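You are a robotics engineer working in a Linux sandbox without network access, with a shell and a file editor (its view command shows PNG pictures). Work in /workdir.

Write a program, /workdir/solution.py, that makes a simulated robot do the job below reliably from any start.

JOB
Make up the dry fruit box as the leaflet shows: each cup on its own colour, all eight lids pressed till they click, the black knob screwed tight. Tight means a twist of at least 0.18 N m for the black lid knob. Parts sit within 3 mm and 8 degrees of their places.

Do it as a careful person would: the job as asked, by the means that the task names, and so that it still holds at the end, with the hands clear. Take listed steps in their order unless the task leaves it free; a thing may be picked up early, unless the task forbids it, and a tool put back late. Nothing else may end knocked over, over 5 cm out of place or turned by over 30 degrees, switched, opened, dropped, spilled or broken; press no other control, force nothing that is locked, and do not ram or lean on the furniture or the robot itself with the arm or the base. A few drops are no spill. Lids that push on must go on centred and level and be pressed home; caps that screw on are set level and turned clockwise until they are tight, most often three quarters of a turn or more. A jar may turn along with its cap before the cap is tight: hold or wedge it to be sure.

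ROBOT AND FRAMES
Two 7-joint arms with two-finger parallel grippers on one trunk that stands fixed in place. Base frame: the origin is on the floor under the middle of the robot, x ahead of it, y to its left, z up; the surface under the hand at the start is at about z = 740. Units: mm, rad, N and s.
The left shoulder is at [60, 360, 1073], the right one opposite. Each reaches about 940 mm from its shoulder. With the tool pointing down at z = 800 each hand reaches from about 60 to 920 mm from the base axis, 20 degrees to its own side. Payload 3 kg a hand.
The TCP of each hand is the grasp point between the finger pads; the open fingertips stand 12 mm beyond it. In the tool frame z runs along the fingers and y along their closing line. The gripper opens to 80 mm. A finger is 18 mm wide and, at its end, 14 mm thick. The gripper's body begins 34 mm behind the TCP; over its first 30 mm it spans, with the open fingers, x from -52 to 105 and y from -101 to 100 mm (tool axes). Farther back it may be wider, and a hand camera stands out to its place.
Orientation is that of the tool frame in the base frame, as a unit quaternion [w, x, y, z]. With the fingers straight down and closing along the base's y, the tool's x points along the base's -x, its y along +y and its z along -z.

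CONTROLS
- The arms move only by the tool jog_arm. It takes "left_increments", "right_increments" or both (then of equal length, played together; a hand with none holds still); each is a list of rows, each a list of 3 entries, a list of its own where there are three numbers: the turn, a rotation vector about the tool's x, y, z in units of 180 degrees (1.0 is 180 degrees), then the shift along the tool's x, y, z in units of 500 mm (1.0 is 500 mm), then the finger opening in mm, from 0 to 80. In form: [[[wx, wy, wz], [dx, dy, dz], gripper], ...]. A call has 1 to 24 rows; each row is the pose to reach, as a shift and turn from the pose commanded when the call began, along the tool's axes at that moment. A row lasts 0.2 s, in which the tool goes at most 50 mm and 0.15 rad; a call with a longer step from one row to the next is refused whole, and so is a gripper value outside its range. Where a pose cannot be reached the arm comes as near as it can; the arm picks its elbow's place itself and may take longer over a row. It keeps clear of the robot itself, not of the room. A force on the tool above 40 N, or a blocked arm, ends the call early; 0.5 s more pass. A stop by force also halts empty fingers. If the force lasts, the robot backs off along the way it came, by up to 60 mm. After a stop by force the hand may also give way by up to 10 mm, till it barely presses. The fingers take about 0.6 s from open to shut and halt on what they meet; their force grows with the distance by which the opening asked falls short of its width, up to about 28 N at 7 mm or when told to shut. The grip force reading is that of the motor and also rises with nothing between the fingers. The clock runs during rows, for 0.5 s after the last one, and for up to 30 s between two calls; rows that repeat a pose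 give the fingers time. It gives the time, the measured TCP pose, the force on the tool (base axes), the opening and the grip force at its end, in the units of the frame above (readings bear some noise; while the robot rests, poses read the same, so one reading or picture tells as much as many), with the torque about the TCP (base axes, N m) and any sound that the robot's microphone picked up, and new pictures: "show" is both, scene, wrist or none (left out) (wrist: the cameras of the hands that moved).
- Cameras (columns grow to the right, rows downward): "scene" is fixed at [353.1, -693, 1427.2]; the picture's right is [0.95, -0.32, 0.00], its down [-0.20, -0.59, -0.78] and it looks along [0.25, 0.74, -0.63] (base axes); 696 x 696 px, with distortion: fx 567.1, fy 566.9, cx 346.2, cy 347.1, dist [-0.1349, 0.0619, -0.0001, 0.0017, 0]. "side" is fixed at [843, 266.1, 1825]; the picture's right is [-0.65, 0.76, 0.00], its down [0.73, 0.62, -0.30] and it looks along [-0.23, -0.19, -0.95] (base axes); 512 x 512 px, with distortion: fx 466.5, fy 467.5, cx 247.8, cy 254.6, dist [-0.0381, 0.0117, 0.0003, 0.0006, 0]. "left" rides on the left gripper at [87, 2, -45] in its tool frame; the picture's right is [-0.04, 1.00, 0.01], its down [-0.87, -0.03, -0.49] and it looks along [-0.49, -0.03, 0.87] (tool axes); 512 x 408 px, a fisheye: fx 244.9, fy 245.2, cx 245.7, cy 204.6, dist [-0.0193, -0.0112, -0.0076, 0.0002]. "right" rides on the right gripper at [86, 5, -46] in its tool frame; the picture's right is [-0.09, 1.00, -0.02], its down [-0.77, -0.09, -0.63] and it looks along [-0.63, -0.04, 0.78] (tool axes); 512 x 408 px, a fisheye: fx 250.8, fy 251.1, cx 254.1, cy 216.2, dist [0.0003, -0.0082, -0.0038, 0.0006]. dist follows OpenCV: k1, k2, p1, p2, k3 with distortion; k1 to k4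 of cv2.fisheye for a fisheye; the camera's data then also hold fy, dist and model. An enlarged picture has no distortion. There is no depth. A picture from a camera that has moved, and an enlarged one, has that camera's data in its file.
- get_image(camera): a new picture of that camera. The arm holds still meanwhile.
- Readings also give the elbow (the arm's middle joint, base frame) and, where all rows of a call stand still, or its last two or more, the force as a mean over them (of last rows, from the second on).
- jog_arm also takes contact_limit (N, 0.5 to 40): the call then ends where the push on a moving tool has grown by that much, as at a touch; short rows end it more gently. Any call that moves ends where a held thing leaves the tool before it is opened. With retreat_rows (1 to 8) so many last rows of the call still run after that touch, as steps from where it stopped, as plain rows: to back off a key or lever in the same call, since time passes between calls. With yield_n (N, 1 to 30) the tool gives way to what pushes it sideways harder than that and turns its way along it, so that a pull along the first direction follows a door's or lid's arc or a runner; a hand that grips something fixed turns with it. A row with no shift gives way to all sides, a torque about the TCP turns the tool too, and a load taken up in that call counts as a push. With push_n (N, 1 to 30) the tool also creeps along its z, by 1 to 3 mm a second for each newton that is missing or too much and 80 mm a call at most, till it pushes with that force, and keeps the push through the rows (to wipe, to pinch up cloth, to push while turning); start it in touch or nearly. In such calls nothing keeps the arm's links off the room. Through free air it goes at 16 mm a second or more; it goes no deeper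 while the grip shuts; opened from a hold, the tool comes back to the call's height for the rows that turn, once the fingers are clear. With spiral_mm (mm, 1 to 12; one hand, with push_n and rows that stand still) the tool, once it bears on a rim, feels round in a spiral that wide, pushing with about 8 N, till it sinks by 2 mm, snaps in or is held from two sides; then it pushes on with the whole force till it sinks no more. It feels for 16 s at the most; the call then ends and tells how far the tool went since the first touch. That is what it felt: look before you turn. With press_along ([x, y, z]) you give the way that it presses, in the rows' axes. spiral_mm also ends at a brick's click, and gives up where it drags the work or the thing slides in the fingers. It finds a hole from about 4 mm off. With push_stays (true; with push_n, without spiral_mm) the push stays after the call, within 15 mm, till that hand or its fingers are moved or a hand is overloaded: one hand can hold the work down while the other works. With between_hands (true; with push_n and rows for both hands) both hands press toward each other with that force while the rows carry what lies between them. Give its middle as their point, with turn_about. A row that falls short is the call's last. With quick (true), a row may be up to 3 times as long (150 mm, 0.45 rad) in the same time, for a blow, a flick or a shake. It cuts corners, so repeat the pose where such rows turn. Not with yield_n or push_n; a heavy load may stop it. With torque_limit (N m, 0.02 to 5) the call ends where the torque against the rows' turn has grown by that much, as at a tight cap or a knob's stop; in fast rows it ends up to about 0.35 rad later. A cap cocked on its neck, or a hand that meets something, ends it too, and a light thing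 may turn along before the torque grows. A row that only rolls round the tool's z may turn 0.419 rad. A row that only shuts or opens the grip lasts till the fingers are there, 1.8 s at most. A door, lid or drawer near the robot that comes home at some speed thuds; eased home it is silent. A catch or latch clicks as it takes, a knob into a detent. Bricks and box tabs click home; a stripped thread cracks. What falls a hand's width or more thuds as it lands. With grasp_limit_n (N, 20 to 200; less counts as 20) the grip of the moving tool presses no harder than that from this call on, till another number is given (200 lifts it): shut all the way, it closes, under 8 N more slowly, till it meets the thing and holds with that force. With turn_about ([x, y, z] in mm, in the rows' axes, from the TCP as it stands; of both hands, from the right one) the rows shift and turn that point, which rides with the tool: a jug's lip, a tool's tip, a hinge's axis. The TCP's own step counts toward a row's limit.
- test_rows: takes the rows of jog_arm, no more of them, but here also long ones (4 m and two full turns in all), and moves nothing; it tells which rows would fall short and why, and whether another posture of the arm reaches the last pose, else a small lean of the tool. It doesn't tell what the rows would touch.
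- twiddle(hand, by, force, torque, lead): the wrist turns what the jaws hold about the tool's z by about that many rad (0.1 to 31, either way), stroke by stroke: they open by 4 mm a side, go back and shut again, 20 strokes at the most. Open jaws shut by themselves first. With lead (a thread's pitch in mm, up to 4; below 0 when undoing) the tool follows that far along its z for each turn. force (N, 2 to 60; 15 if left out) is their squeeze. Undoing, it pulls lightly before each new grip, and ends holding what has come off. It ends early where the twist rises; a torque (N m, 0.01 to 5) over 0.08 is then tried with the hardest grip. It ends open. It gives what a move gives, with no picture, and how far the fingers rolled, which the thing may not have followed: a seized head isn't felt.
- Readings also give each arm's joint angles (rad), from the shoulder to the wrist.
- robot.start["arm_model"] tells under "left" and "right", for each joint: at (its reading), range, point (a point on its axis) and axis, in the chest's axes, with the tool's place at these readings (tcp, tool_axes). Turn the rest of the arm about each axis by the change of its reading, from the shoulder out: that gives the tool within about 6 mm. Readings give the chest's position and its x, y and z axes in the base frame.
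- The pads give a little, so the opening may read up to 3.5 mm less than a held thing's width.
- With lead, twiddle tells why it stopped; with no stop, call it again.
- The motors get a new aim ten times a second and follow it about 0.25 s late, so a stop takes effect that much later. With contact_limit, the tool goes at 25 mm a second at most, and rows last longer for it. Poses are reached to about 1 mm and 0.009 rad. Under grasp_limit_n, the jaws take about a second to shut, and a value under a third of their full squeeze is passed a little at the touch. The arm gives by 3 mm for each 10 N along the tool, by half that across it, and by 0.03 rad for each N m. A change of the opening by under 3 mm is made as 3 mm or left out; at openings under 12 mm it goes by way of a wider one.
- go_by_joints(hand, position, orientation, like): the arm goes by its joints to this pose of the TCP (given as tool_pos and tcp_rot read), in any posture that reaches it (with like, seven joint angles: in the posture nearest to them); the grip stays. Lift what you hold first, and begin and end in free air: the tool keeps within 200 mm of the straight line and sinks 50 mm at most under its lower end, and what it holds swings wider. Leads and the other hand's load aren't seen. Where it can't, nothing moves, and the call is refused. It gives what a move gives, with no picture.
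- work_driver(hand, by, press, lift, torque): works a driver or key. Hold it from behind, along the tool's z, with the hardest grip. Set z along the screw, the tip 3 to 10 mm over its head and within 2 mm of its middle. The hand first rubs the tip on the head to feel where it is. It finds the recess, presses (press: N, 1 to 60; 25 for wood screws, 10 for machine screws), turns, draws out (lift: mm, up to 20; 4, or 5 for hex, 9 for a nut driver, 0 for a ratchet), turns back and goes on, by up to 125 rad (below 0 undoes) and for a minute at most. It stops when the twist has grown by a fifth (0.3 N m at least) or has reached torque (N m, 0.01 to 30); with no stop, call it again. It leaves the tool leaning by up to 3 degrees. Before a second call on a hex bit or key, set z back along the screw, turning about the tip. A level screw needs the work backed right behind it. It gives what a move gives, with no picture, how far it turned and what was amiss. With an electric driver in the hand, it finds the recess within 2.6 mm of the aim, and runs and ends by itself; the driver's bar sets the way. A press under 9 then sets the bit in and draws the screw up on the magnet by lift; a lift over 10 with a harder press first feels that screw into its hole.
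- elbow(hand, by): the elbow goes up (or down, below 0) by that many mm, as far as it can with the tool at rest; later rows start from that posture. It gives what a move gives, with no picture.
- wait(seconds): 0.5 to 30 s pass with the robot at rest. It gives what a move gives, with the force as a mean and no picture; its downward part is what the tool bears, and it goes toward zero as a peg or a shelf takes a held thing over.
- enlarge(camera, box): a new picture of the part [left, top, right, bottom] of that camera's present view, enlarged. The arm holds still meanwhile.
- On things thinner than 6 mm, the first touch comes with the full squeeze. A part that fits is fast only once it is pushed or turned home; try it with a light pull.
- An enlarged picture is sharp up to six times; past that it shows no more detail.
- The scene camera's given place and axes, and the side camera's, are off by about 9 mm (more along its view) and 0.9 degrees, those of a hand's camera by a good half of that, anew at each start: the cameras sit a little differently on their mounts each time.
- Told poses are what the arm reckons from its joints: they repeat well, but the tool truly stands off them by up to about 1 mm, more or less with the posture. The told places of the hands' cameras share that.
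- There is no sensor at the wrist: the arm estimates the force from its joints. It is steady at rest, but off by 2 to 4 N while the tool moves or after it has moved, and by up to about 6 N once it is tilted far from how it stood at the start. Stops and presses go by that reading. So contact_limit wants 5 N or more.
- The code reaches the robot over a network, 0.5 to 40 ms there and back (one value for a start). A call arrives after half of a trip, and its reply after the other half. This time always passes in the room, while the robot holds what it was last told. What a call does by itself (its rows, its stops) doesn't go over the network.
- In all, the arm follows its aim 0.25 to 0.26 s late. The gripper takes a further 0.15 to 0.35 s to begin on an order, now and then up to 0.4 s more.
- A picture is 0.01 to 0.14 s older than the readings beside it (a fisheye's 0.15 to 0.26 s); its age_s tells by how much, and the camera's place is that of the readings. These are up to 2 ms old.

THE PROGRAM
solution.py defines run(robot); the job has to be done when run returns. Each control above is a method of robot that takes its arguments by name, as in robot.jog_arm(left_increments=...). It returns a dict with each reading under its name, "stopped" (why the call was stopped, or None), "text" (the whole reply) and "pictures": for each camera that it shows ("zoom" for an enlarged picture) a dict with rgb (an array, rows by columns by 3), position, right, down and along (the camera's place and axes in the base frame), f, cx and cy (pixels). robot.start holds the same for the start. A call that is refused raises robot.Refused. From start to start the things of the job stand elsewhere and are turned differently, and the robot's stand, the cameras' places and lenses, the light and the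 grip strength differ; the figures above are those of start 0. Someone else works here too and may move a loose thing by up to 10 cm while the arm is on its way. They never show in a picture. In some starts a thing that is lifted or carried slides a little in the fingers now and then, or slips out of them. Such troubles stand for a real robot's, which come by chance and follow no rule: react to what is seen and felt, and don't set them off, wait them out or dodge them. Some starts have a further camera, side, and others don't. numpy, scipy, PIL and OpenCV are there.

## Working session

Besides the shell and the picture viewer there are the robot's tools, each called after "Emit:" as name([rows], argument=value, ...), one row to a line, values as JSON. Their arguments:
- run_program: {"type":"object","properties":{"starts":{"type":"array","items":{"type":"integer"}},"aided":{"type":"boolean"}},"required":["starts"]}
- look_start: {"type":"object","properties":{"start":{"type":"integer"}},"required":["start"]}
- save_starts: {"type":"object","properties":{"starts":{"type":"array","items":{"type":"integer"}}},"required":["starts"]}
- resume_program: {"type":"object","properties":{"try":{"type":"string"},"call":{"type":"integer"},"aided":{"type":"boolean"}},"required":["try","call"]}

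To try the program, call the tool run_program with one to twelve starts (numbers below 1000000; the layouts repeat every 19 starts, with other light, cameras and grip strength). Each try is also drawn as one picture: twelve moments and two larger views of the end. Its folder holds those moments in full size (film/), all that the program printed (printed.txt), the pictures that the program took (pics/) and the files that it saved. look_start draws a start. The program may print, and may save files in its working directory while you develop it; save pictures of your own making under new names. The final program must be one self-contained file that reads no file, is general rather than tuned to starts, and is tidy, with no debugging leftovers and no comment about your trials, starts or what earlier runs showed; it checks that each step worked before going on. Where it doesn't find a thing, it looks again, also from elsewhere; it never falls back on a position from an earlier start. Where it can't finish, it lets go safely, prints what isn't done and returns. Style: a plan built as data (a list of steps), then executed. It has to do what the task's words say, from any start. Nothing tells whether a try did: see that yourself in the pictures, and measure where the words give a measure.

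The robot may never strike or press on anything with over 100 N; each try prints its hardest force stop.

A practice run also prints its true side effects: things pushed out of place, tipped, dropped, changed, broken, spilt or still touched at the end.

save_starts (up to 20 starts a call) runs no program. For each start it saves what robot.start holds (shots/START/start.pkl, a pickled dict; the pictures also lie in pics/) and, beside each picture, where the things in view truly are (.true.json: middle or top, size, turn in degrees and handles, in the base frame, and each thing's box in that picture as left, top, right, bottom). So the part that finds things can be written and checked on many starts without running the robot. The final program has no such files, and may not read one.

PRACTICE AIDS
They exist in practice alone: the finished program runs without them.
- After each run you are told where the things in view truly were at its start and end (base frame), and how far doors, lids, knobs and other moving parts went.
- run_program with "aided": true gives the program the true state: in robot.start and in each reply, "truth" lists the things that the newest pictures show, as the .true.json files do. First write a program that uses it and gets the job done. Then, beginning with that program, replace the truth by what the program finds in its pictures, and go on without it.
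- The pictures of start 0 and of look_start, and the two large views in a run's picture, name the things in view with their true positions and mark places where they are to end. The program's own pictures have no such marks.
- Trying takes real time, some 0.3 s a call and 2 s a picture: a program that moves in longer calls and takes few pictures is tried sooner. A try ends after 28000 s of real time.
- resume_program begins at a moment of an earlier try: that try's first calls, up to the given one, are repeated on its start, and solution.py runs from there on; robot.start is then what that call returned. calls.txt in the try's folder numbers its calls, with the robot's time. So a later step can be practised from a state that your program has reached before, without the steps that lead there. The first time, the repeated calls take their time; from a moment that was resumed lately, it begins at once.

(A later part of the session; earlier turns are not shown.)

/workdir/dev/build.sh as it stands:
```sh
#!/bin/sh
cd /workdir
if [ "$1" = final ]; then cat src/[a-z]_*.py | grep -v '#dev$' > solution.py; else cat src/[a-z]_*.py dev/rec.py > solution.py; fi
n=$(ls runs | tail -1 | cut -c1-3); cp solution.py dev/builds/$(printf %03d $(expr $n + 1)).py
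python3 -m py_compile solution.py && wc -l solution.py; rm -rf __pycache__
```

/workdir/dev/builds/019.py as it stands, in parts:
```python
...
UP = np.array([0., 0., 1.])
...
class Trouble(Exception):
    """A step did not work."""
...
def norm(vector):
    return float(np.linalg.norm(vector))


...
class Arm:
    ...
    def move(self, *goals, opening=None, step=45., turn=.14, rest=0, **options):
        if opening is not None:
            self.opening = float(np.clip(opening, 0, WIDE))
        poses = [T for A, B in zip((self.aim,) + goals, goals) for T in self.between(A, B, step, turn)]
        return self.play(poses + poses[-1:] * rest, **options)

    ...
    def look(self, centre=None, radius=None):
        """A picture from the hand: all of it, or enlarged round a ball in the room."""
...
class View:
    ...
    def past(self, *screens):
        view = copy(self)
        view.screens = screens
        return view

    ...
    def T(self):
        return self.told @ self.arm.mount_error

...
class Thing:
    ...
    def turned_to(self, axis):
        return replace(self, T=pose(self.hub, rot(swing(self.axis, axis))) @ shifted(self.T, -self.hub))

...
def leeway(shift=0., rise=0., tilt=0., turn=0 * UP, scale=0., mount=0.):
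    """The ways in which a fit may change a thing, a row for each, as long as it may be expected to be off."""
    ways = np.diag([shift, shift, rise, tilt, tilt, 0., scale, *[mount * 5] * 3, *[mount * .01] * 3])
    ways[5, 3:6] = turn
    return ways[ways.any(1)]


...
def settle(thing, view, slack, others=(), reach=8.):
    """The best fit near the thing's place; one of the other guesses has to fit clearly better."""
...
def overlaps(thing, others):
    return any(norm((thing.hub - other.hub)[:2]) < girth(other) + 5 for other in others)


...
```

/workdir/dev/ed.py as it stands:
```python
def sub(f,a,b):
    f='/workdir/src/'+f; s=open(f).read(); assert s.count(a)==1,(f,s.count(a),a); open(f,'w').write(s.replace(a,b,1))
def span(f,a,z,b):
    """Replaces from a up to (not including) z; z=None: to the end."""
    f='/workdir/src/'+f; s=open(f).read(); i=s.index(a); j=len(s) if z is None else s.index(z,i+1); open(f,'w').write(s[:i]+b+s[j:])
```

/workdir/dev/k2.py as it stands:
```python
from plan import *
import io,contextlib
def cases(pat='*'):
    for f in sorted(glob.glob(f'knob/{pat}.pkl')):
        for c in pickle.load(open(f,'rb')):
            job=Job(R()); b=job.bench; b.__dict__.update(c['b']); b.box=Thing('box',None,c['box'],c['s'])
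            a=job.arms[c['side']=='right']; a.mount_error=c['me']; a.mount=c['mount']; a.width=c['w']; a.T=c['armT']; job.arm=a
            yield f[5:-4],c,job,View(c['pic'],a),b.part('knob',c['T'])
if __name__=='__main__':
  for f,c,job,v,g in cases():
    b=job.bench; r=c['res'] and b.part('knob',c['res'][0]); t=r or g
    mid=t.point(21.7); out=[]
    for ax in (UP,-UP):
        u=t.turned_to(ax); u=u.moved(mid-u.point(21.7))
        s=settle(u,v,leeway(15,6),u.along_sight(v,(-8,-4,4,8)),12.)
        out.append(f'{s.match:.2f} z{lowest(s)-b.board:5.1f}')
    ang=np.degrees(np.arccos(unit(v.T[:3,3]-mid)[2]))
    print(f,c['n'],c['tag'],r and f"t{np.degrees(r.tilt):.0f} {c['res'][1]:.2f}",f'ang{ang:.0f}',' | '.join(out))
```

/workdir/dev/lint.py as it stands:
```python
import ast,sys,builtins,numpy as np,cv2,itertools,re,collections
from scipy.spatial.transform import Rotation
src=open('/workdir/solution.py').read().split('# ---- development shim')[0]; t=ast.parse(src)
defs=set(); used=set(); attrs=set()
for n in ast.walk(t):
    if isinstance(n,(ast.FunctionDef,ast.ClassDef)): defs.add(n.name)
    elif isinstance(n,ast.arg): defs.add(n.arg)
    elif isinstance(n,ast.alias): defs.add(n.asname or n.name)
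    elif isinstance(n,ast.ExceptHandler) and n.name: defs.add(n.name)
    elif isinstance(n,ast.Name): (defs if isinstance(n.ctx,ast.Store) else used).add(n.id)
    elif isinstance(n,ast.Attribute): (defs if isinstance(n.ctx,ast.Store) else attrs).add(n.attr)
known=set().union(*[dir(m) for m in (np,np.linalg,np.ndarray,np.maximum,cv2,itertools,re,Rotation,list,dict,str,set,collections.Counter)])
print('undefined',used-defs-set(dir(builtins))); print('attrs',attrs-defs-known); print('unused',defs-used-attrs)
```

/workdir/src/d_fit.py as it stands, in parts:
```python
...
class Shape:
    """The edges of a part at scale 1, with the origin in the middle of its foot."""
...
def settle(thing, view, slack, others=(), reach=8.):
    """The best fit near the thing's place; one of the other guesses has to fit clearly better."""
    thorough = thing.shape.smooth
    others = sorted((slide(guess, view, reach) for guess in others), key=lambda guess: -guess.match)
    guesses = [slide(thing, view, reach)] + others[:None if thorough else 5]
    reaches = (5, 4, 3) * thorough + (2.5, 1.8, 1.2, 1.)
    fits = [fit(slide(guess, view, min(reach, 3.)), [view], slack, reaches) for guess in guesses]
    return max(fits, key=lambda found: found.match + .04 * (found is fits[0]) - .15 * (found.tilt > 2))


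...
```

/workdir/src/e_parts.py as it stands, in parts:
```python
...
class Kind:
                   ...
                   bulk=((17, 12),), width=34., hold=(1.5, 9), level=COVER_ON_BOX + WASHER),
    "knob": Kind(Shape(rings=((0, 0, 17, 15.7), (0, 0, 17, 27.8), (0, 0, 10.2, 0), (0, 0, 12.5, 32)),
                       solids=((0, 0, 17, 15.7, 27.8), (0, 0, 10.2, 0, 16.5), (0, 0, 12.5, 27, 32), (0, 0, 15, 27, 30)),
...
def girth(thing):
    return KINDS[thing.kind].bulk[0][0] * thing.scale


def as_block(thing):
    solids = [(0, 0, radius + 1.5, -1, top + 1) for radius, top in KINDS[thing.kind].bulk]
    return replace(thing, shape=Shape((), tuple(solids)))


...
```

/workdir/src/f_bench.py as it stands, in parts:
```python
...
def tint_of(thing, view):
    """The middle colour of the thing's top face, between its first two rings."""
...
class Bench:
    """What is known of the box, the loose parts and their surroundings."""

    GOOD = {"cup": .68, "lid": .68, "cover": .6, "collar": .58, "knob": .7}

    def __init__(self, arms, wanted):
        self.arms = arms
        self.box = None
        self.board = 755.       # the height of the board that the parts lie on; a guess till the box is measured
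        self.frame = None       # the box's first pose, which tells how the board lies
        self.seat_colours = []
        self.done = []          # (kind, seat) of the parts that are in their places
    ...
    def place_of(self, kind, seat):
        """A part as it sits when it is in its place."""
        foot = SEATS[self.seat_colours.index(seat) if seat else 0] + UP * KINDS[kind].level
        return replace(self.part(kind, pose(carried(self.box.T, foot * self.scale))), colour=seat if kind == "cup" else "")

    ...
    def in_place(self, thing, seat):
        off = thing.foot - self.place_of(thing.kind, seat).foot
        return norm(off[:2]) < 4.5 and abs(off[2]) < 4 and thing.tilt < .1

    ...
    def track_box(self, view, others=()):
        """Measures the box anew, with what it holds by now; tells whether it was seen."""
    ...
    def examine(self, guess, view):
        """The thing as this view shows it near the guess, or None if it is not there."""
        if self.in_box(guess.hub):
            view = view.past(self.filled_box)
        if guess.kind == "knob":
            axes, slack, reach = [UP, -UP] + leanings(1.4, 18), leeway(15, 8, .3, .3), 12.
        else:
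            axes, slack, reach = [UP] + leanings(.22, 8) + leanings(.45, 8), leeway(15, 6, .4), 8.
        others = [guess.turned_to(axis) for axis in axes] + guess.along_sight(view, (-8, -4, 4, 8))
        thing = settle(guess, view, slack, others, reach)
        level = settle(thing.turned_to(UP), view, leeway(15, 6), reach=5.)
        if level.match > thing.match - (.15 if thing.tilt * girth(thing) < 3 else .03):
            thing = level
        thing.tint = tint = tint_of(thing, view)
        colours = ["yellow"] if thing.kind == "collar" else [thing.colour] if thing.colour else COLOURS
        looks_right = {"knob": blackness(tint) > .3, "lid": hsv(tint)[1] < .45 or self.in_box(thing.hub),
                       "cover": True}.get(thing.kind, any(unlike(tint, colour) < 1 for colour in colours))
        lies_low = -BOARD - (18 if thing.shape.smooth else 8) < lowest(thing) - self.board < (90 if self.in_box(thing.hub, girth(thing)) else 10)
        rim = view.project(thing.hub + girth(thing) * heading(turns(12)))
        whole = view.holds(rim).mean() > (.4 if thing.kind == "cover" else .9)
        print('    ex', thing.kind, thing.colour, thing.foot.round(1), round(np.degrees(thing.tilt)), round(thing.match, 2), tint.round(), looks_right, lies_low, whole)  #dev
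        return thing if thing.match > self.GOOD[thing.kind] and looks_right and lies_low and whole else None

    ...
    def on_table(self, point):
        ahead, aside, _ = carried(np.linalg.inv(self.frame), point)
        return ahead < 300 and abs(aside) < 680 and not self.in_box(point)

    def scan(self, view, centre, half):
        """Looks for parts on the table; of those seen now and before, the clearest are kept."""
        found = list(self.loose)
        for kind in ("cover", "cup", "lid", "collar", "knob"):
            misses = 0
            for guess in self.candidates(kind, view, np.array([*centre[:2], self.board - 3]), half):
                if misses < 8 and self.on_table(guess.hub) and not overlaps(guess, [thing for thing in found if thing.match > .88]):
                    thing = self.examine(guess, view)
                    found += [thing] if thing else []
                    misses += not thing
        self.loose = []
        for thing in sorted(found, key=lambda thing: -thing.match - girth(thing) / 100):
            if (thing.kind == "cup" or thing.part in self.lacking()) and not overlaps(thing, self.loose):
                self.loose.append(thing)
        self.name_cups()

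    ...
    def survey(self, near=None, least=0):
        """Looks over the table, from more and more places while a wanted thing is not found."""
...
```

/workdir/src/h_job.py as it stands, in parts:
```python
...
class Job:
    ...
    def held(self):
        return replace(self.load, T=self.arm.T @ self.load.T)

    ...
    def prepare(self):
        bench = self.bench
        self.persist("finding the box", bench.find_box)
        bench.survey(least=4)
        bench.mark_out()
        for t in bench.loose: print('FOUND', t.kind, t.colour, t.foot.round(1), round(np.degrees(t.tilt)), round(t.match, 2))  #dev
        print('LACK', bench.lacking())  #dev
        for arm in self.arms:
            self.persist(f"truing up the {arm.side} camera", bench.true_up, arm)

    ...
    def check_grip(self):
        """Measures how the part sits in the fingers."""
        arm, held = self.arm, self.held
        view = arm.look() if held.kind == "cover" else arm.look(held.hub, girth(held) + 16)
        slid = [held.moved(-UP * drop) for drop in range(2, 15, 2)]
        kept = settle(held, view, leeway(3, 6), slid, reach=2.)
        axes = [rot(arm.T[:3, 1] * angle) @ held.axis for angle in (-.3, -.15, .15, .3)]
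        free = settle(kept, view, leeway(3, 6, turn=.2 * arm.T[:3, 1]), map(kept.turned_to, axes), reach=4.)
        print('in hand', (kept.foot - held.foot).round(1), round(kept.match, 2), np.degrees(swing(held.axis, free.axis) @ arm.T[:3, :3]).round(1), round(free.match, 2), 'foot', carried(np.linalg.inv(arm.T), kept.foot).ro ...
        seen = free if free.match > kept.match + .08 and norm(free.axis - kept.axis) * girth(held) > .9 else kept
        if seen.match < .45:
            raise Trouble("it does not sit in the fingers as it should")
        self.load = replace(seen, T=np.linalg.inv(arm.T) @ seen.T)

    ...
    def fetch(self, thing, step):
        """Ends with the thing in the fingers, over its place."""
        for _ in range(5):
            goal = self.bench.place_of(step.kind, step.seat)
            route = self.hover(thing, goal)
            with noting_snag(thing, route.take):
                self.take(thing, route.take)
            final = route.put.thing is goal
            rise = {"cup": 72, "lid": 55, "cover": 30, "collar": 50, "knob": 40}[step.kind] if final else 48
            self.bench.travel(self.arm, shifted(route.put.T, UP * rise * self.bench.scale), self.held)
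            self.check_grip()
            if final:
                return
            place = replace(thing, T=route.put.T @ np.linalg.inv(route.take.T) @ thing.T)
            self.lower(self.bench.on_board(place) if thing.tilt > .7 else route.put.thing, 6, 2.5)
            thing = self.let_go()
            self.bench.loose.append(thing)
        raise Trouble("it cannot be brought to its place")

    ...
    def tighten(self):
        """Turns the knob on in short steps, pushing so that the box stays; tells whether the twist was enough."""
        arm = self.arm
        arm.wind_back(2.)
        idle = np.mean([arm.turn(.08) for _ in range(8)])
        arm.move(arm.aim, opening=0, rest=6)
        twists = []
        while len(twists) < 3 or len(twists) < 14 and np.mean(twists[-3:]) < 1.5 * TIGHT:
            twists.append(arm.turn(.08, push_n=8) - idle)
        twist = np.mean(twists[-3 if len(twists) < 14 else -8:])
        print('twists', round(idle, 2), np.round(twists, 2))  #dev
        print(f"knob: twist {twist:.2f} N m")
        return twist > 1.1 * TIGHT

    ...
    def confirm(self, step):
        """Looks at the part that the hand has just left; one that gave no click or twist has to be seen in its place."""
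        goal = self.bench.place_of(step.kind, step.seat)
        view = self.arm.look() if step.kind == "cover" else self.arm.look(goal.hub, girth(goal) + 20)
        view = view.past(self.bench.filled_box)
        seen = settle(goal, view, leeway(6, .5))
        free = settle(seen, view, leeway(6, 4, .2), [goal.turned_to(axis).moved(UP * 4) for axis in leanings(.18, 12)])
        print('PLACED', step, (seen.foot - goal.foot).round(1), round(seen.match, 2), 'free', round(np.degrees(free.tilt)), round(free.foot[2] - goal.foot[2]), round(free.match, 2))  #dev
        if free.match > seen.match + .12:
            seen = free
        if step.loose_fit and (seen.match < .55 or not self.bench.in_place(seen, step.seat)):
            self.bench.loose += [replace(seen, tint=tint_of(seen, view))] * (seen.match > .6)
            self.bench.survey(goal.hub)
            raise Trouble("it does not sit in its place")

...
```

```bash
cd /workdir/dev; python3 - <<'EOF'
from ed import *
sub('e_parts.py','''    "knob": Kind(Shape(rings=((0, 0, 17, 15.7), (0, 0, 17, 27.8),''','''    "knob": Kind(Shape(rings=((0, 0, 17, 21.7), (0, 0, 17, 15.7), (0, 0, 17, 27.8),''')
sub('d_fit.py','- .15 * (found.tilt > 2))','- .08 * (found.tilt > 2))')
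sub('f_bench.py','''        return thing if thing.match > self.GOOD[thing.kind] and looks_right''','''        needed = self.GOOD[thing.kind] + .12 * (thing.shape.smooth and norm(view.T[:3, 3] - thing.hub) < 200)
        return thing if thing.match > needed and looks_right''')
sub('h_job.py','''        if seen.match < .45:''','''        if seen.match < (.68 if held.shape.smooth else .45):''')
sub('h_job.py','''        arm.move(arm.aim, opening=0, rest=6)
''','''        arm.move(arm.aim, opening=0, rest=6)
        if not self.holding:
            raise Trouble("it is no longer between the fingers")
''')
sub('h_job.py','''        if step.loose_fit and (seen.match < .55 or not self.bench.in_place(seen, step.seat)):
            self.bench.loose += [replace(seen, tint=tint_of(seen, view))] * (seen.match > .6)
            self.bench.survey(goal.hub)
''','''        if step.loose_fit and not bench.in_place(seen, step.seat):
            self.box_lost = not bench.track_box(self.arm.look().past(as_block(seen)))
        if step.loose_fit and (seen.match < .55 or not bench.in_place(seen, step.seat)):
            bench.loose += [replace(seen, tint=tint_of(seen, view))] * (seen.match > .6)
            bench.survey(goal.hub)
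''')
sub('h_job.py','''        goal = self.bench.place_of(step.kind, step.seat)
        view = self.arm.look() if step.kind == "cover" else self.arm.look(goal.hub, girth(goal) + 20)
        view = view.past(self.bench.filled_box)''','''        bench = self.bench
        goal = bench.place_of(step.kind, step.seat)
        view = self.arm.look() if step.kind == "cover" else self.arm.look(goal.hub, girth(goal) + 20)
        view = view.past(bench.filled_box)''')
EOF
cat > k3.py <<'EOF'
from k2 import *
for f,c,job,v,g in cases(sys.argv[1]):
    b=job.bench; o=io.StringIO()
    with contextlib.redirect_stdout(o):
        if c['tag']=='held':
            job.load=replace(g,T=np.linalg.inv(job.arm.T)@g.T); job.arm.look=lambda *a:v
            try: job.check_grip(); r=1
            except Trouble: r=None
        else: r=b.examine(g,v)
    print(f[4:],c['n'],c['tag'],c['res'] and round(c['res'][1],2),bool(r),o.getvalue().strip()[:70])
EOF
(python3 k3.py '017*' > o1.txt 2>&1 & python3 k3.py '019*' > o2.txt 2>&1; wait); cat o1.txt o2.txt
```

```text
start11 31 scan 0.94 True ex knob  [ 775.3 -436.5  739.3] 0 0.95 [68. 73. 79.] True True True
start11 355 hover 1.0 True ex knob  [ 775.7 -434.9  745. ] 0 1.0 [40. 42. 44.] True True True
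start11 361 held None True in hand [-0.1  0.1  0.3] 0.81 [-0.   0.5  0. ] 0.82 foot [-0.8  0.1 26
start13 31 scan 0.93 True ex knob  [ 486.3 -271.3  747.2] 0 0.93 [77. 73. 69.] True True True
start13 391 hover 0.97 True ex knob  [ 490.7 -270.7  750.3] 0 0.97 [48. 45. 42.] True True True
start13 397 held None True in hand [-0.4  0.2  0.6] 0.9 [-0.   0.2  0. ] 0.9 foot [ 0.9  0.2 25. 
start14 32 scan 0.93 True ex knob  [569.3 -74.1 754. ] 0 0.94 [61. 60. 63.] True True True
start14 38 scan 0.77 False ex knob  [392.8 211.8 777.1] 90 0.72 [38. 38. 37.] True True False
start14 352 hover 1.0 True ex knob  [574.7 -71.  757.3] 0 1.0 [60. 61. 67.] True True True
start14 358 held None True in hand [-0.9  0.1  1.3] 0.82 [-0.  -0.2 -0. ] 0.82 foot [ 0.6  0.1 25
start25 464 scan 0.8 True ex knob  [ 693.2 -411.4  773.1] 78 0.76 [52. 50. 49.] True True True
start7 31 scan 0.9 True ex knob  [ 520.2 -332.5  733.8] 0 0.91 [81. 79. 74.] True True True
start7 370 hover 0.98 True ex knob  [ 525.8 -332.9  741.2] 0 0.98 [65. 63. 59.] True True True
start7 372 hover 1.0 True ex knob  [ 525.  -332.4  741.2] 0 1.0 [61. 60. 55.] True True True
start7 378 held None True in hand [-0.2  0.3  0.9] 0.87 [-0.   0.5  0. ] 0.87 foot [-0.6  0.3 24
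start9 32 scan 0.96 True ex knob  [ 467.2 -276.4  753.6] 0 0.97 [70. 72. 79.] True True True
start9 364 hover 0.9 True ex knob  [ 473.7 -277.   759.4] 0 0.91 [52. 54. 59.] True True True
start9 366 hover 0.89 True ex knob  [ 472.9 -276.6  758.9] 0 0.9 [47. 50. 54.] True True True
start9 372 held None True in hand [-0.  -0.2  1.6] 0.87 [-0.   0.5  0. ] 0.81 foot [ 0.  -0.2 23
start101 31 scan 0.71 True ex knob  [ 693.3 -417.5  743.7] 7 0.71 [37. 32. 29.] True True True
start101 394 hover 1.0 True ex knob  [ 686.9 -414.8  737. ] 0 1.0 [53. 52. 53.] True True True
start101 397 hover None True ex knob  [ 690.4 -417.1  780.2] 180 0.95 [28. 26. 25.] True True True
start101 399 scan 1.0 True ex knob  [ 690.4 -419.3  739.9] 0 1.0 [53. 51. 52.] True True True
start101 403 hover 0.86 False ex knob  [ 691.1 -417.1  739.5] 0 0.79 [34. 32. 31.] True True True
start101 405 hover 0.82 True ex knob  [ 691.1 -417.5  779.9] 179 0.97 [35. 34. 33.] True True True
start101 411 held None False in hand [-3.9 -0.6  1.7] 0.45 [ -0.  -11.7  -0. ] 0.53 foot [ 3.  -0.6
start101 625 search_box 0.87 True ex knob  [527.3 -50.9 820.8] 65 0.91 [43. 41. 38.] True True True
start101 625 search_box 0.92 True ex knob  [527.3 -51.3 821.4] 65 0.97 [43. 41. 38.] True True True
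start101 625 search_box 0.98 True ex knob  [527.3 -51.7 823.4] 66 0.95 [43. 41. 38.] True True True
start101 625 search_box 0.94 True ex knob  [527.7 -51.4 825.6] 67 0.94 [43. 41. 38.] True True True
start101 625 search_box 0.92 True ex knob  [527.8 -51.6 827.4] 68 0.93 [43. 41. 38.] True True True
start101 625 search_box 0.91 True ex knob  [527.9 -51.8 828.8] 69 0.88 [43. 41. 38.] True True True
start101 627 hover 0.9 True ex knob  [531.4 -51.7 828.6] 67 0.91 [49. 47. 44.] True True True
start101 629 hover 0.94 True ex knob  [531.4 -51.9 828.3] 67 0.95 [42. 40. 38.] True True True
start101 635 held None True in hand [-0.2 -0.1  0.1] 0.93 [-0.   0.1  0. ] 0.93 foot [ 8.4 -0.  23
start101 645 hover 1.0 True ex knob  [567.1 129.  761.5] 0 1.0 [46. 47. 47.] True True True
start101 651 held None True in hand [-0.4  0.2  0.4] 0.97 [-0.   0.6  0. ] 0.97 foot [ 0.5  0.2 25
start107 33 scan 0.88 True ex knob  [ 565.7 -363.1  739.2] 0 0.9 [76. 74. 71.] True True True
start107 395 hover 0.98 True ex knob  [ 568.6 -363.3  742.4] 0 0.99 [54. 52. 48.] True True True
start107 401 held None True in hand [0.3 0.3 0.6] 0.96 [-0.  1.  0.] 0.98 foot [ 0.6  0.3 26.3]
start112 31 scan 0.91 True ex knob  [ 475.1 -479.6  744.5] 0 0.91 [104. 104. 109.] True True True
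start112 380 hover 1.0 True ex knob  [ 480.4 -477.3  749.2] 0 0.98 [84. 84. 86.] True True True
start112 382 hover 0.97 True ex knob  [ 480.6 -477.7  749.5] 0 0.95 [90. 89. 89.] True True True
start112 388 held None True in hand [-0.2  0.3  0.7] 0.91 [-0.   0.7  0. ] 0.89 foot [-0.1  0.3 27
start98 62 scan 0.77 False ex knob  [ 714.4 -398.8  757. ] 87 0.58 [53. 51. 44.] True True True
start98 383 hover 1.0 True ex knob  [ 719.9 -402.7  749.8] 90 0.98 [35. 32. 27.] True True True
start98 385 hover 1.0 True ex knob  [ 719.8 -402.8  749. ] 90 1.0 [33. 30. 25.] True True True
start98 391 held None True in hand [-0.1  0.4  0.9] 0.97 [-0.  -0.1 -0. ] 0.97 foot [23.1  0.4  3
start98 402 hover 0.97 True ex knob  [ 507.8 -127.9  760.9] 90 0.97 [29. 25. 21.] True True True
start98 409 held None True in hand [1.4 0.4 0. ] 0.93 [-0.   0.5 -0. ] 0.94 foot [-22.1   0.   11
start98 418 hover 0.98 True ex knob  [462.5 -97.6 743.4] 0 0.98 [43. 42. 36.] True True True
start98 420 hover 1.0 True ex knob  [462.6 -98.5 742.8] 0 1.0 [52. 50. 44.] True True True
start98 426 held None True in hand [-0.2  0.4  1.4] 0.9 [-0.   0.3  0. ] 0.9 foot [ 0.4  0.4 26.2
```

```bash
cd /workdir/dev; python3 - <<'EOF'
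from ed import *
sub('f_bench.py','''        needed = self.GOOD[thing.kind] + .12 * (thing.shape.smooth and norm(view.T[:3, 3] - thing.hub) < 200)
        return thing if thing.match > needed and looks_right''','''        return thing if thing.match > self.GOOD[thing.kind] and looks_right''')
sub('f_bench.py','"knob": .7}','"knob": .8}')
sub('f_bench.py','''        level = settle(thing.turned_to(UP), view, leeway(15, 6), reach=5.)
''','''        upended = [thing.turned_to(-UP), guess.turned_to(-UP)] * (guess.kind == "knob")
        level = settle(thing.turned_to(UP), view, leeway(15, 6), upended, 5.)
''')
sub('f_bench.py','''                if misses < 8 and self.on_table(guess.hub) and not overlaps(guess, [thing for thing in found if thing.match > .88]):
                    thing = self.examine(guess, view)
''','''                sure = [thing for thing in found if thing.match > .88]
                enough = kind != "cup" and sum(thing.kind == kind for thing in sure) >= self.wanted[guess.part]
                if misses < 8 and self.on_table(guess.hub) and not enough and not overlaps(guess, sure):
                    thing = self.examine(guess, view.arm.look(guess.hub, 45) if kind == "knob" else view)
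''')
EOF
(python3 k3.py '017*' > o1.txt 2>&1 & python3 k3.py '019*' > o2.txt 2>&1; wait); cat o1.txt o2.txt | grep hover | cut -c1-80
```

```text
start11 355 hover 1.0 True ex knob  [ 775.7 -434.9  745. ] 0 1.0 [40. 42. 44.] T
start13 391 hover 0.97 True ex knob  [ 490.7 -270.7  750.3] 0 0.97 [48. 45. 42.]
start14 352 hover 1.0 True ex knob  [574.7 -71.  757.3] 0 1.0 [60. 61. 67.] True
start7 370 hover 0.98 True ex knob  [ 525.8 -332.9  741.2] 0 0.98 [65. 63. 59.] 
start7 372 hover 1.0 True ex knob  [ 525.  -332.4  741.2] 0 1.0 [61. 60. 55.] Tr
start9 364 hover 0.9 True ex knob  [ 473.7 -277.   759.4] 0 0.91 [52. 54. 59.] T
start9 366 hover 0.89 True ex knob  [ 472.9 -276.6  758.9] 0 0.9 [47. 50. 54.] T
start101 394 hover 1.0 True ex knob  [ 686.9 -414.8  737. ] 0 1.0 [53. 52. 53.] 
start101 397 hover None True ex knob  [ 690.3 -417.   780.2] 180 0.97 [28. 26. 2
start101 403 hover 0.86 True ex knob  [ 690.9 -417.1  780.2] 180 0.95 [33. 32. 3
start101 405 hover 0.82 True ex knob  [ 691.1 -417.5  779.9] 179 0.97 [35. 34. 3
start101 627 hover 0.9 True ex knob  [531.4 -51.7 828.6] 67 0.91 [49. 47. 44.] T
start101 629 hover 0.94 True ex knob  [531.4 -51.9 828.3] 67 0.95 [42. 40. 38.] 
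start101 645 hover 1.0 True ex knob  [567.1 129.  761.5] 0 1.0 [46. 47. 47.] Tru
start107 395 hover 0.98 True ex knob  [ 568.6 -363.3  742.4] 0 0.99 [54. 52. 48.
start112 380 hover 1.0 True ex knob  [ 480.4 -477.3  749.2] 0 0.98 [84. 84. 86.]
start112 382 hover 0.97 True ex knob  [ 480.6 -477.7  749.5] 0 0.95 [90. 89. 89.
start98 383 hover 1.0 True ex knob  [ 719.9 -402.7  749.8] 90 0.98 [35. 32. 27.]
start98 385 hover 1.0 True ex knob  [ 719.8 -402.8  749. ] 90 1.0 [33. 30. 25.] 
start98 402 hover 0.97 True ex knob  [ 507.8 -127.9  760.9] 90 0.97 [29. 25. 21.
start98 418 hover 0.98 True ex knob  [462.5 -97.6 743.4] 0 0.98 [43. 42. 36.] Tr
start98 420 hover 1.0 True ex knob  [462.6 -98.5 742.8] 0 1.0 [52. 50. 44.] True
```

```bash
cd /workdir; dev/build.sh; python3 dev/lint.py; du -sh runs; df -h . | tail -1
```

```text
1611 solution.py
undefined set()
attrs {'Refused', 'jog_arm', 'get_image', 'enlarge'}
unused {'set_in', 'slip_on', '_', 'run', 'screw_on', 'click_on', '__str__', '__init__'}
2.9G	runs
/dev/vda        252G  4.5G   77G   6% /
```

Emit:
run_program(starts=[114,115,116,117,118,119,120,121])

```text
start 114: the program ran to its end; ended at 844 s after 404 calls; force stops 0; side effects: none; picture: runs/020_start114/film.png
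truly, at the start (base frame, mm): red cashew cup middle [747.0, -101.0, 768.0], turned -142.0 degrees; blue almond cup middle [543.0, -135.0, 768.0], turned 18.0 degrees; yellow raisin cup middle [488.0, -215.0, 768.0], turned -65.0 degrees; purple pistachio cup middle [484.0, 114.0, 768.0], turned -119.0 degrees; orange cardamom cup middle [731.0, 239.0, 768.0], turned 94.0 degrees; green melon seed cup middle [643.0, -219.0, 768.0], turned -127.0 degrees; white date cup middle [650.0, -310.0, 763.0], turned 177.0 degrees; brass knob collar middle [458.0, -49.0, 753.0], turned -69.0 degrees; small clear cup lid middle [761.0, -271.0, 764.0], turned 148.0 degrees; small clear cup lid middle [638.0, 234.0, 764.0], turned -95.0 degrees; small clear cup lid middle [525.0, 516.0, 758.0], turned 6.0 degrees; small clear cup lid middle [541.0, 361.0, 764.0], turned -114.0 degrees; small clear cup lid middle [567.0, 266.0, 764.0], turned -35.0 degrees; small clear cup lid middle [522.0, 209.0, 764.0], turned 176.0 degrees; small clear cup lid middle [764.0, -183.0, 764.0], turned 38.0 degrees; large window lid middle [700.0, 402.0, 768.0], turned -73.0 degrees
truly, at the end (base frame, mm): red cashew cup middle [678.0, 104.0, 772.0], turned 104.0 degrees; blue almond cup middle [738.0, 103.0, 772.0], turned 17.0 degrees; yellow raisin cup middle [707.0, 50.0, 772.0], turned -113.0 degrees; purple pistachio cup middle [645.0, 52.0, 772.0], turned -69.0 degrees; orange cardamom cup middle [616.0, 106.0, 772.0], turned 60.0 degrees; green melon seed cup middle [649.0, 158.0, 772.0], turned -6.0 degrees; white date cup middle [709.0, 156.0, 772.0], turned -11.0 degrees; brass knob collar middle [678.0, 104.0, 822.0], turned -66.0 degrees; small clear cup lid middle [709.0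, 156.0, 795.0], turned -169.0 degrees; small clear cup lid middle [678.0, 104.0, 795.0], turned -37.0 degrees; small clear cup lid middle [649.0, 158.0, 795.0], turned -115.0 degrees; small clear cup lid middle [645.0, 52.0, 795.0], turned -86.0 degrees; small clear cup lid middle [707.0, 50.0, 795.0], turned -41.0 degrees; small clear cup lid middle [738.0, 103.0, 795.0], turned 179.0 degrees; small clear cup lid middle [616.0, 106.0, 795.0], turned 34.0 degrees; large window lid middle [677.0, 104.0, 819.0], turned -69.0 degrees

start 115: the program ran to its end; ended at 782 s after 385 calls; force stops 0; side effects: none; picture: runs/020_start115/film.png
truly, at the start (base frame, mm): red cashew cup middle [469.0, 113.0, 759.0], turned -170.0 degrees; blue almond cup middle [691.0, -151.0, 759.0], turned -157.0 degrees; yellow raisin cup middle [481.0, -170.0, 759.0], turned 166.0 degrees; purple pistachio cup middle [549.0, -11.0, 759.0], turned 139.0 degrees; orange cardamom cup middle [475.0, -258.0, 759.0], turned 103.0 degrees; green melon seed cup middle [643.0, -29.0, 759.0], turned 103.0 degrees; white date cup middle [641.0, -228.0, 759.0], turned 167.0 degrees; brass knob collar middle [481.0, -30.0, 748.0], turned 97.0 degrees; small clear cup lid middle [735.0, 282.0, 754.0], turned 131.0 degrees; small clear cup lid middle [650.0, 275.0, 754.0], turned -78.0 degrees; small clear cup lid middle [518.0, 463.0, 754.0], turned 27.0 degrees; small clear cup lid middle [505.0, 368.0, 754.0], turned 167.0 degrees; small clear cup lid middle [544.0, 281.0, 754.0], turned -8.0 degrees; small clear cup lid middle [515.0, 202.0, 754.0], turned -5.0 degrees; small clear cup lid middle [624.0, -131.0, 754.0], turned 19.0 degrees; large window lid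 middle [667.0, 440.0, 758.0], turned -17.0 degrees
truly, at the end (base frame, mm): red cashew cup middle [654.0, 127.0, 762.0], turned -176.0 degrees; blue almond cup middle [711.0, 125.0, 762.0], turned -121.0 degrees; yellow raisin cup middle [681.0, 76.0, 762.0], turned 109.0 degrees; purple pistachio cup middle [623.0, 77.0, 762.0], turned 157.0 degrees; orange cardamom cup middle [596.0, 128.0, 762.0], turned 92.0 degrees; green melon seed cup middle [627.0, 178.0, 762.0], turned 43.0 degrees; white date cup middle [684.0, 176.0, 762.0], turned -94.0 degrees; brass knob collar middle [654.0, 127.0, 810.0], turned 99.0 degrees; small clear cup lid middle [681.0, 76.0, 784.0], turned 82.0 degrees; small clear cup lid middle [654.0, 127.0, 784.0], turned -6.0 degrees; small clear cup lid middle [627.0, 178.0, 784.0], turned -11.0 degrees; small clear cup lid middle [684.0, 176.0, 784.0], turned -166.0 degrees; small clear cup lid middle [623.0, 77.0, 784.0], turned 28.0 degrees; small clear cup lid middle [711.0, 125.0, 784.0], turned 8.0 degrees; small clear cup lid middle [596.0, 128.0, 784.0], turned 15.0 degrees; large window lid middle [654.0, 127.0, 807.0], turned -15.0 degrees

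start 116: the program ran to its end; ended at 842 s after 433 calls; force stops 0; side effects: none; picture: runs/020_start116/film.png
truly, at the start (base frame, mm): red cashew cup middle [584.0, -177.0, 775.0], turned 95.0 degrees; blue almond cup middle [787.0, -306.0, 775.0], turned -138.0 degrees; yellow raisin cup middle [578.0, -248.0, 775.0], turned -93.0 degrees; purple pistachio cup middle [668.0, -401.0, 775.0], turned -55.0 degrees; orange cardamom cup middle [702.0, -186.0, 775.0], turned -126.0 degrees; green melon seed cup middle [775.0, -187.0, 775.0], turned 51.0 degrees; white date cup middle [696.0, -256.0, 775.0], turned 66.0 degrees; brass knob collar middle [534.0, 121.0, 764.0], turned -159.0 degrees; small clear cup lid middle [807.0, 130.0, 770.0], turned -157.0 degrees; small clear cup lid middle [711.0, 124.0, 770.0], turned -20.0 degrees; small clear cup lid middle [570.0, 394.0, 766.0], turned -47.0 degrees; small clear cup lid middle [590.0, 233.0, 770.0], turned 9.0 degrees; small clear cup lid middle [588.0, 145.0, 770.0], turned 8.0 degrees; small clear cup lid middle [586.0, 41.0, 770.0], turned -26.0 degrees; small clear cup lid middle [526.0, -40.0, 769.0], turned -67.0 degrees; large window lid middle [757.0, 274.0, 775.0], turned -65.0 degrees
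truly, at the end (base frame, mm): red cashew cup middle [733.0, -23.0, 780.0], turned 46.0 degrees; blue almond cup middle [798.0, -25.0, 780.0], turned -127.0 degrees; yellow raisin cup middle [765.0, -80.0, 780.0], turned 21.0 degrees; purple pistachio cup middle [698.0, -79.0, 780.0], turned -6.0 degrees; orange cardamom cup middle [667.0, -21.0, 780.0], turned 173.0 degrees; green melon seed cup middle [776.0, -186.0, 775.0], turned 52.0 degrees; white date cup middle [708.0, -251.0, 786.0], turned -66.0 degrees; brass knob collar middle [534.0, 121.0, 764.0], turned -159.0 degrees; small clear cup lid middle [765.0, -80.0, 804.0], turned -116.0 degrees; small clear cup lid middle [733.0, -23.0, 804.0], turned 60.0 degrees; small clear cup lid middle [570.0, 394.0, 766.0], turned -47.0 degrees; small clear cup lid middle [667.0, -21.0, 804.0], turned 10.0 degrees; small clear cup lid middle [698.0, -79.0, 804.0], turned 41.0 degrees; small clear cup lid middle [798.0, -25.0, 804.0], turned -18.0 degrees; small clear cup lid middle [526.0, -40.0, 769.0], turned -67.0 degrees; large window lid middle [757.0, 274.0, 775.0], turned -65.0 degrees

start 117: the program ran to its end; ended at 853 s after 444 calls; force stops 0; side effects: none; picture: runs/020_start117/film.png
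truly, at the start (base frame, mm): red cashew cup middle [717.0, -178.0, 762.0], turned 136.0 degrees; blue almond cup middle [371.0, 467.0, 762.0], turned -99.0 degrees; yellow raisin cup middle [511.0, -274.0, 762.0], turned 118.0 degrees; purple pistachio cup middle [440.0, -146.0, 762.0], turned 69.0 degrees; orange cardamom cup middle [582.0, -145.0, 762.0], turned 152.0 degrees; green melon seed cup middle [417.0, 43.0, 762.0], turned -49.0 degrees; white date cup middle [653.0, -136.0, 762.0], turned -91.0 degrees; brass knob collar middle [434.0, -314.0, 746.0], turned 88.0 degrees; small clear cup lid middle [602.0, 278.0, 757.0], turned -1.0 degrees; small clear cup lid middle [530.0, 271.0, 757.0], turned -121.0 degrees; small clear cup lid middle [601.0, -235.0, 757.0], turned -46.0 degrees; small clear cup lid middle [394.0, 339.0, 757.0], turned 37.0 degrees; small clear cup lid middle [443.0, 270.0, 757.0], turned 109.0 degrees; small clear cup lid middle [426.0, 198.0, 757.0], turned -10.0 degrees; small clear cup lid middle [620.0, -26.0, 757.0], turned -34.0 degrees; large window lid middle [546.0, 423.0, 761.0], turned 157.0 degrees
truly, at the end (base frame, mm): red cashew cup middle [571.0, 112.0, 766.0], turned 140.0 degrees; blue almond cup middle [634.0, 121.0, 766.0], turned -19.0 degrees; yellow raisin cup middle [609.0, 62.0, 766.0], turned 80.0 degrees; purple pistachio cup middle [546.0, 54.0, 766.0], turned 122.0 degrees; orange cardamom cup middle [508.0, 103.0, 766.0], turned 150.0 degrees; green melon seed cup middle [532.0, 162.0, 766.0], turned -99.0 degrees; white date cup middle [595.0, 172.0, 766.0], turned -22.0 degrees; brass knob collar middle [571.0, 112.0, 818.0], turned 173.0 degrees; small clear cup lid middle [546.0,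 54.0, 790.0], turned 123.0 degrees; small clear cup lid middle [634.0, 121.0, 790.0], turned -55.0 degrees; small clear cup lid middle [532.0, 162.0, 790.0], turned -57.0 degrees; small clear cup lid middle [595.0, 172.0, 790.0], turned 36.0 degrees; small clear cup lid middle [508.0, 103.0, 790.0], turned 126.0 degrees; small clear cup lid middle [609.0, 62.0, 790.0], turned -18.0 degrees; small clear cup lid middle [571.0, 112.0, 790.0], turned -128.0 degrees; large window lid middle [571.0, 112.0, 815.0], turned 153.0 degrees

start 118: the program ran to its end; ended at 762 s after 385 calls; force stops 0; side effects: none; picture: runs/020_start118/film.png
truly, at the start (base frame, mm): red cashew cup middle [548.0, -335.0, 766.0], turned 160.0 degrees; blue almond cup middle [726.0, 205.0, 766.0], turned 25.0 degrees; yellow raisin cup middle [464.0, 68.0, 766.0], turned 103.0 degrees; purple pistachio cup middle [528.0, -70.0, 766.0], turned 148.0 degrees; orange cardamom cup middle [568.0, -282.0, 766.0], turned 145.0 degrees; green melon seed cup middle [554.0, 274.0, 766.0], turned -150.0 degrees; white date cup middle [496.0, -190.0, 766.0], turned 114.0 degrees; brass knob collar middle [432.0, -129.0, 755.0], turned 79.0 degrees; small clear cup lid middle [679.0, -146.0, 761.0], turned 165.0 degrees; small clear cup lid middle [656.0, 200.0, 761.0], turned 124.0 degrees; small clear cup lid middle [519.0, 470.0, 761.0], turned -88.0 degrees; small clear cup lid middle [556.0, 365.0, 761.0], turned -115.0 degrees; small clear cup lid middle [571.0, -167.0, 761.0], turned 19.0 degrees; small clear cup lid middle [713.0, -311.0, 761.0], turned -153.0 degrees; small clear cup lid middle [543.0, 148.0, 761.0], turned -2.0 degrees; large window lid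 middle [698.0, 349.0, 765.0], turned 95.0 degrees
truly, at the end (base frame, mm): red cashew cup middle [663.0, 63.0, 769.0], turned 123.0 degrees; blue almond cup middle [719.0, 49.0, 769.0], turned 10.0 degrees; yellow raisin cup middle [679.0, 7.0, 769.0], turned 38.0 degrees; purple pistachio cup middle [623.0, 22.0, 769.0], turned 164.0 degrees; orange cardamom cup middle [607.0, 77.0, 769.0], turned 128.0 degrees; green melon seed cup middle [648.0, 118.0, 769.0], turned 139.0 degrees; white date cup middle [704.0, 104.0, 769.0], turned -6.0 degrees; brass knob collar middle [664.0, 63.0, 816.0], turned 82.0 degrees; small clear cup lid middle [679.0, 7.0, 791.0], turned 129.0 degrees; small clear cup lid middle [719.0, 49.0, 791.0], turned -172.0 degrees; small clear cup lid middle [648.0, 118.0, 791.0], turned -135.0 degrees; small clear cup lid middle [607.0, 77.0, 791.0], turned -97.0 degrees; small clear cup lid middle [623.0, 22.0, 791.0], turned 40.0 degrees; small clear cup lid middle [704.0, 104.0, 791.0], turned -131.0 degrees; small clear cup lid middle [663.0, 63.0, 791.0], turned 15.0 degrees; large window lid middle [663.0, 63.0, 814.0], turned 86.0 degrees

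start 119: the program ran to its end; ended at 919 s after 451 calls; force stops 0; side effects: none; picture: runs/020_start119/film.png
truly, at the start (base frame, mm): red cashew cup middle [719.0, 301.0, 777.0], turned -160.0 degrees; blue almond cup middle [566.0, 127.0, 777.0], turned 4.0 degrees; yellow raisin cup middle [704.0, -198.0, 777.0], turned 56.0 degrees; purple pistachio cup middle [740.0, -116.0, 777.0], turned -36.0 degrees; orange cardamom cup middle [844.0, -235.0, 777.0], turned 107.0 degrees; green melon seed cup middle [622.0, 403.0, 777.0], turned -14.0 degrees; white date cup middle [732.0, -280.0, 765.0], turned 144.0 degrees; brass knob collar middle [553.0, -91.0, 767.0], turned -114.0 degrees; small clear cup lid middle [823.0, 253.0, 773.0], turned 81.0 degrees; small clear cup lid middle [620.0, 334.0, 773.0], turned -20.0 degrees; small clear cup lid middle [598.0, 479.0, 773.0], turned -112.0 degrees; small clear cup lid middle [743.0, -27.0, 773.0], turned 71.0 degrees; small clear cup lid middle [605.0, 13.0, 773.0], turned -17.0 degrees; small clear cup lid middle [605.0, 208.0, 773.0], turned -20.0 degrees; small clear cup lid middle [815.0, -54.0, 773.0], turned -132.0 degrees; large window lid middle [760.0, 431.0, 777.0], turned 43.0 degrees
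truly, at the end (base frame, mm): red cashew cup middle [762.0, 135.0, 781.0], turned -161.0 degrees; blue almond cup middle [820.0, 129.0, 781.0], turned -5.0 degrees; yellow raisin cup middle [787.0, 82.0, 781.0], turned -19.0 degrees; purple pistachio cup middle [729.0, 87.0, 781.0], turned -152.0 degrees; orange cardamom cup middle [704.0, 139.0, 781.0], turned 99.0 degrees; green melon seed cup middle [737.0, 187.0, 781.0], turned -76.0 degrees; white date cup middle [795.0, 182.0, 781.0], turned 41.0 degrees; brass knob collar middle [762.0, 134.0, 828.0], turned -117.0 degrees; small clear cup lid middle [762.0, 135.0, 803.0], turned -163.0 degrees; small clear cup lid middle [795.0, 182.0, 803.0], turned -1.0 degrees; small clear cup lid middle [737.0, 187.0, 803.0], turned -134.0 degrees; small clear cup lid middle [787.0, 82.0, 803.0], turned -5.0 degrees; small clear cup lid middle [729.0, 87.0, 803.0], turned 19.0 degrees; small clear cup lid middle [820.0, 129.0, 803.0], turned -32.0 degrees; small clear cup lid middle [704.0, 139.0, 803.0], turned -138.0 degrees; large window lid middle [762.0, 134.0, 826.0], turned 42.0 degrees

start 120: the program ran to its end; ended at 942 s after 528 calls; force stops 0; side effects: none; picture: runs/020_start120/film.png
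truly, at the start (base frame, mm): red cashew cup middle [612.0, -334.0, 774.0], turned -6.0 degrees; blue almond cup middle [446.0, -395.0, 774.0], turned -165.0 degrees; yellow raisin cup middle [414.0, -283.0, 774.0], turned 158.0 degrees; purple pistachio cup middle [502.0, -229.0, 774.0], turned 39.0 degrees; orange cardamom cup middle [475.0, -299.0, 774.0], turned -13.0 degrees; green melon seed cup middle [352.0, -437.0, 774.0], turned 28.0 degrees; white date cup middle [529.0, -482.0, 774.0], turned 109.0 degrees; brass knob collar middle [354.0, -191.0, 763.0], turned 29.0 degrees; small clear cup lid middle [663.0, 11.0, 769.0], turned -39.0 degrees; small clear cup lid middle [597.0, 43.0, 769.0], turned 38.0 degrees; small clear cup lid middle [523.0, 285.0, 769.0], turned 12.0 degrees; small clear cup lid middle [497.0, 195.0, 769.0], turned 81.0 degrees; small clear cup lid middle [488.0, 116.0, 769.0], turned 123.0 degrees; small clear cup lid middle [464.0, 10.0, 769.0], turned 51.0 degrees; small clear cup lid middle [323.0, -302.0, 769.0], turned -170.0 degrees; large window lid middle [639.0, 178.0, 773.0], turned 83.0 degrees
truly, at the end (base frame, mm): red cashew cup middle [573.0, -96.0, 777.0], turned -9.0 degrees; blue almond cup middle [628.0, -110.0, 777.0], turned 175.0 degrees; yellow raisin cup middle [588.0, -151.0, 777.0], turned 100.0 degrees; purple pistachio cup middle [533.0, -138.0, 777.0], turned 129.0 degrees; orange cardamom cup middle [517.0, -83.0, 777.0], turned -40.0 degrees; green melon seed cup middle [557.0, -41.0, 777.0], turned 14.0 degrees; white date cup middle [613.0, -55.0, 777.0], turned 168.0 degrees; brass knob collar middle [573.0, -97.0, 824.0], turned 34.0 degrees; small clear cup lid middle [573.0, -96.0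, 799.0], turned -58.0 degrees; small clear cup lid middle [628.0, -110.0, 799.0], turned -11.0 degrees; small clear cup lid middle [557.0, -41.0, 799.0], turned -24.0 degrees; small clear cup lid middle [517.0, -83.0, 799.0], turned 99.0 degrees; small clear cup lid middle [533.0, -138.0, 799.0], turned 133.0 degrees; small clear cup lid middle [588.0, -151.0, 799.0], turned 34.0 degrees; small clear cup lid middle [613.0, -55.0, 799.0], turned -136.0 degrees; large window lid middle [573.0, -97.0, 822.0], turned 81.0 degrees

start 121: the program ran to its end; ended at 846 s after 429 calls; force stops 0; side effects: none; picture: runs/020_start121/film.png
truly, at the start (base frame, mm): red cashew cup middle [595.0, -240.0, 758.0], turned 110.0 degrees; blue almond cup middle [539.0, 427.0, 758.0], turned 13.0 degrees; yellow raisin cup middle [794.0, -109.0, 758.0], turned 139.0 degrees; purple pistachio cup middle [820.0, 181.0, 758.0], turned -107.0 degrees; orange cardamom cup middle [569.0, 128.0, 758.0], turned -93.0 degrees; green melon seed cup middle [559.0, 62.0, 758.0], turned 123.0 degrees; white date cup middle [679.0, -195.0, 758.0], turned 2.0 degrees; brass knob collar middle [515.0, -47.0, 748.0], turned -89.0 degrees; small clear cup lid middle [542.0, -127.0, 754.0], turned -88.0 degrees; small clear cup lid middle [700.0, 216.0, 754.0], turned 97.0 degrees; small clear cup lid middle [749.0, -193.0, 754.0], turned 38.0 degrees; small clear cup lid middle [813.0, -305.0, 754.0], turned -12.0 degrees; small clear cup lid middle [606.0, 212.0, 754.0], turned 150.0 degrees; small clear cup lid middle [593.0, 323.0, 754.0], turned 120.0 degrees; small clear cup lid middle [718.0, -127.0, 754.0], turned -135.0 degrees; large window lid middle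 [752.0, 346.0, 758.0], turned -141.0 degrees
truly, at the end (base frame, mm): red cashew cup middle [716.0, 46.0, 762.0], turned 116.0 degrees; blue almond cup middle [775.0, 42.0, 762.0], turned 15.0 degrees; yellow raisin cup middle [743.0, -7.0, 762.0], turned 98.0 degrees; purple pistachio cup middle [684.0, -4.0, 762.0], turned 75.0 degrees; orange cardamom cup middle [658.0, 49.0, 762.0], turned -62.0 degrees; green melon seed cup middle [691.0, 98.0, 762.0], turned 54.0 degrees; white date cup middle [749.0, 95.0, 762.0], turned -139.0 degrees; brass knob collar middle [717.0, 45.0, 810.0], turned -85.0 degrees; small clear cup lid middle [658.0, 49.0, 784.0], turned -89.0 degrees; small clear cup lid middle [716.0, 46.0, 784.0], turned 153.0 degrees; small clear cup lid middle [684.0, -4.0, 784.0], turned 72.0 degrees; small clear cup lid middle [691.0, 98.0, 784.0], turned 60.0 degrees; small clear cup lid middle [743.0, -7.0, 784.0], turned 129.0 degrees; small clear cup lid middle [749.0, 95.0, 784.0], turned 153.0 degrees; small clear cup lid middle [775.0, 42.0, 784.0], turned 158.0 degrees; large window lid middle [717.0, 45.0, 808.0], turned -135.0 degrees
```

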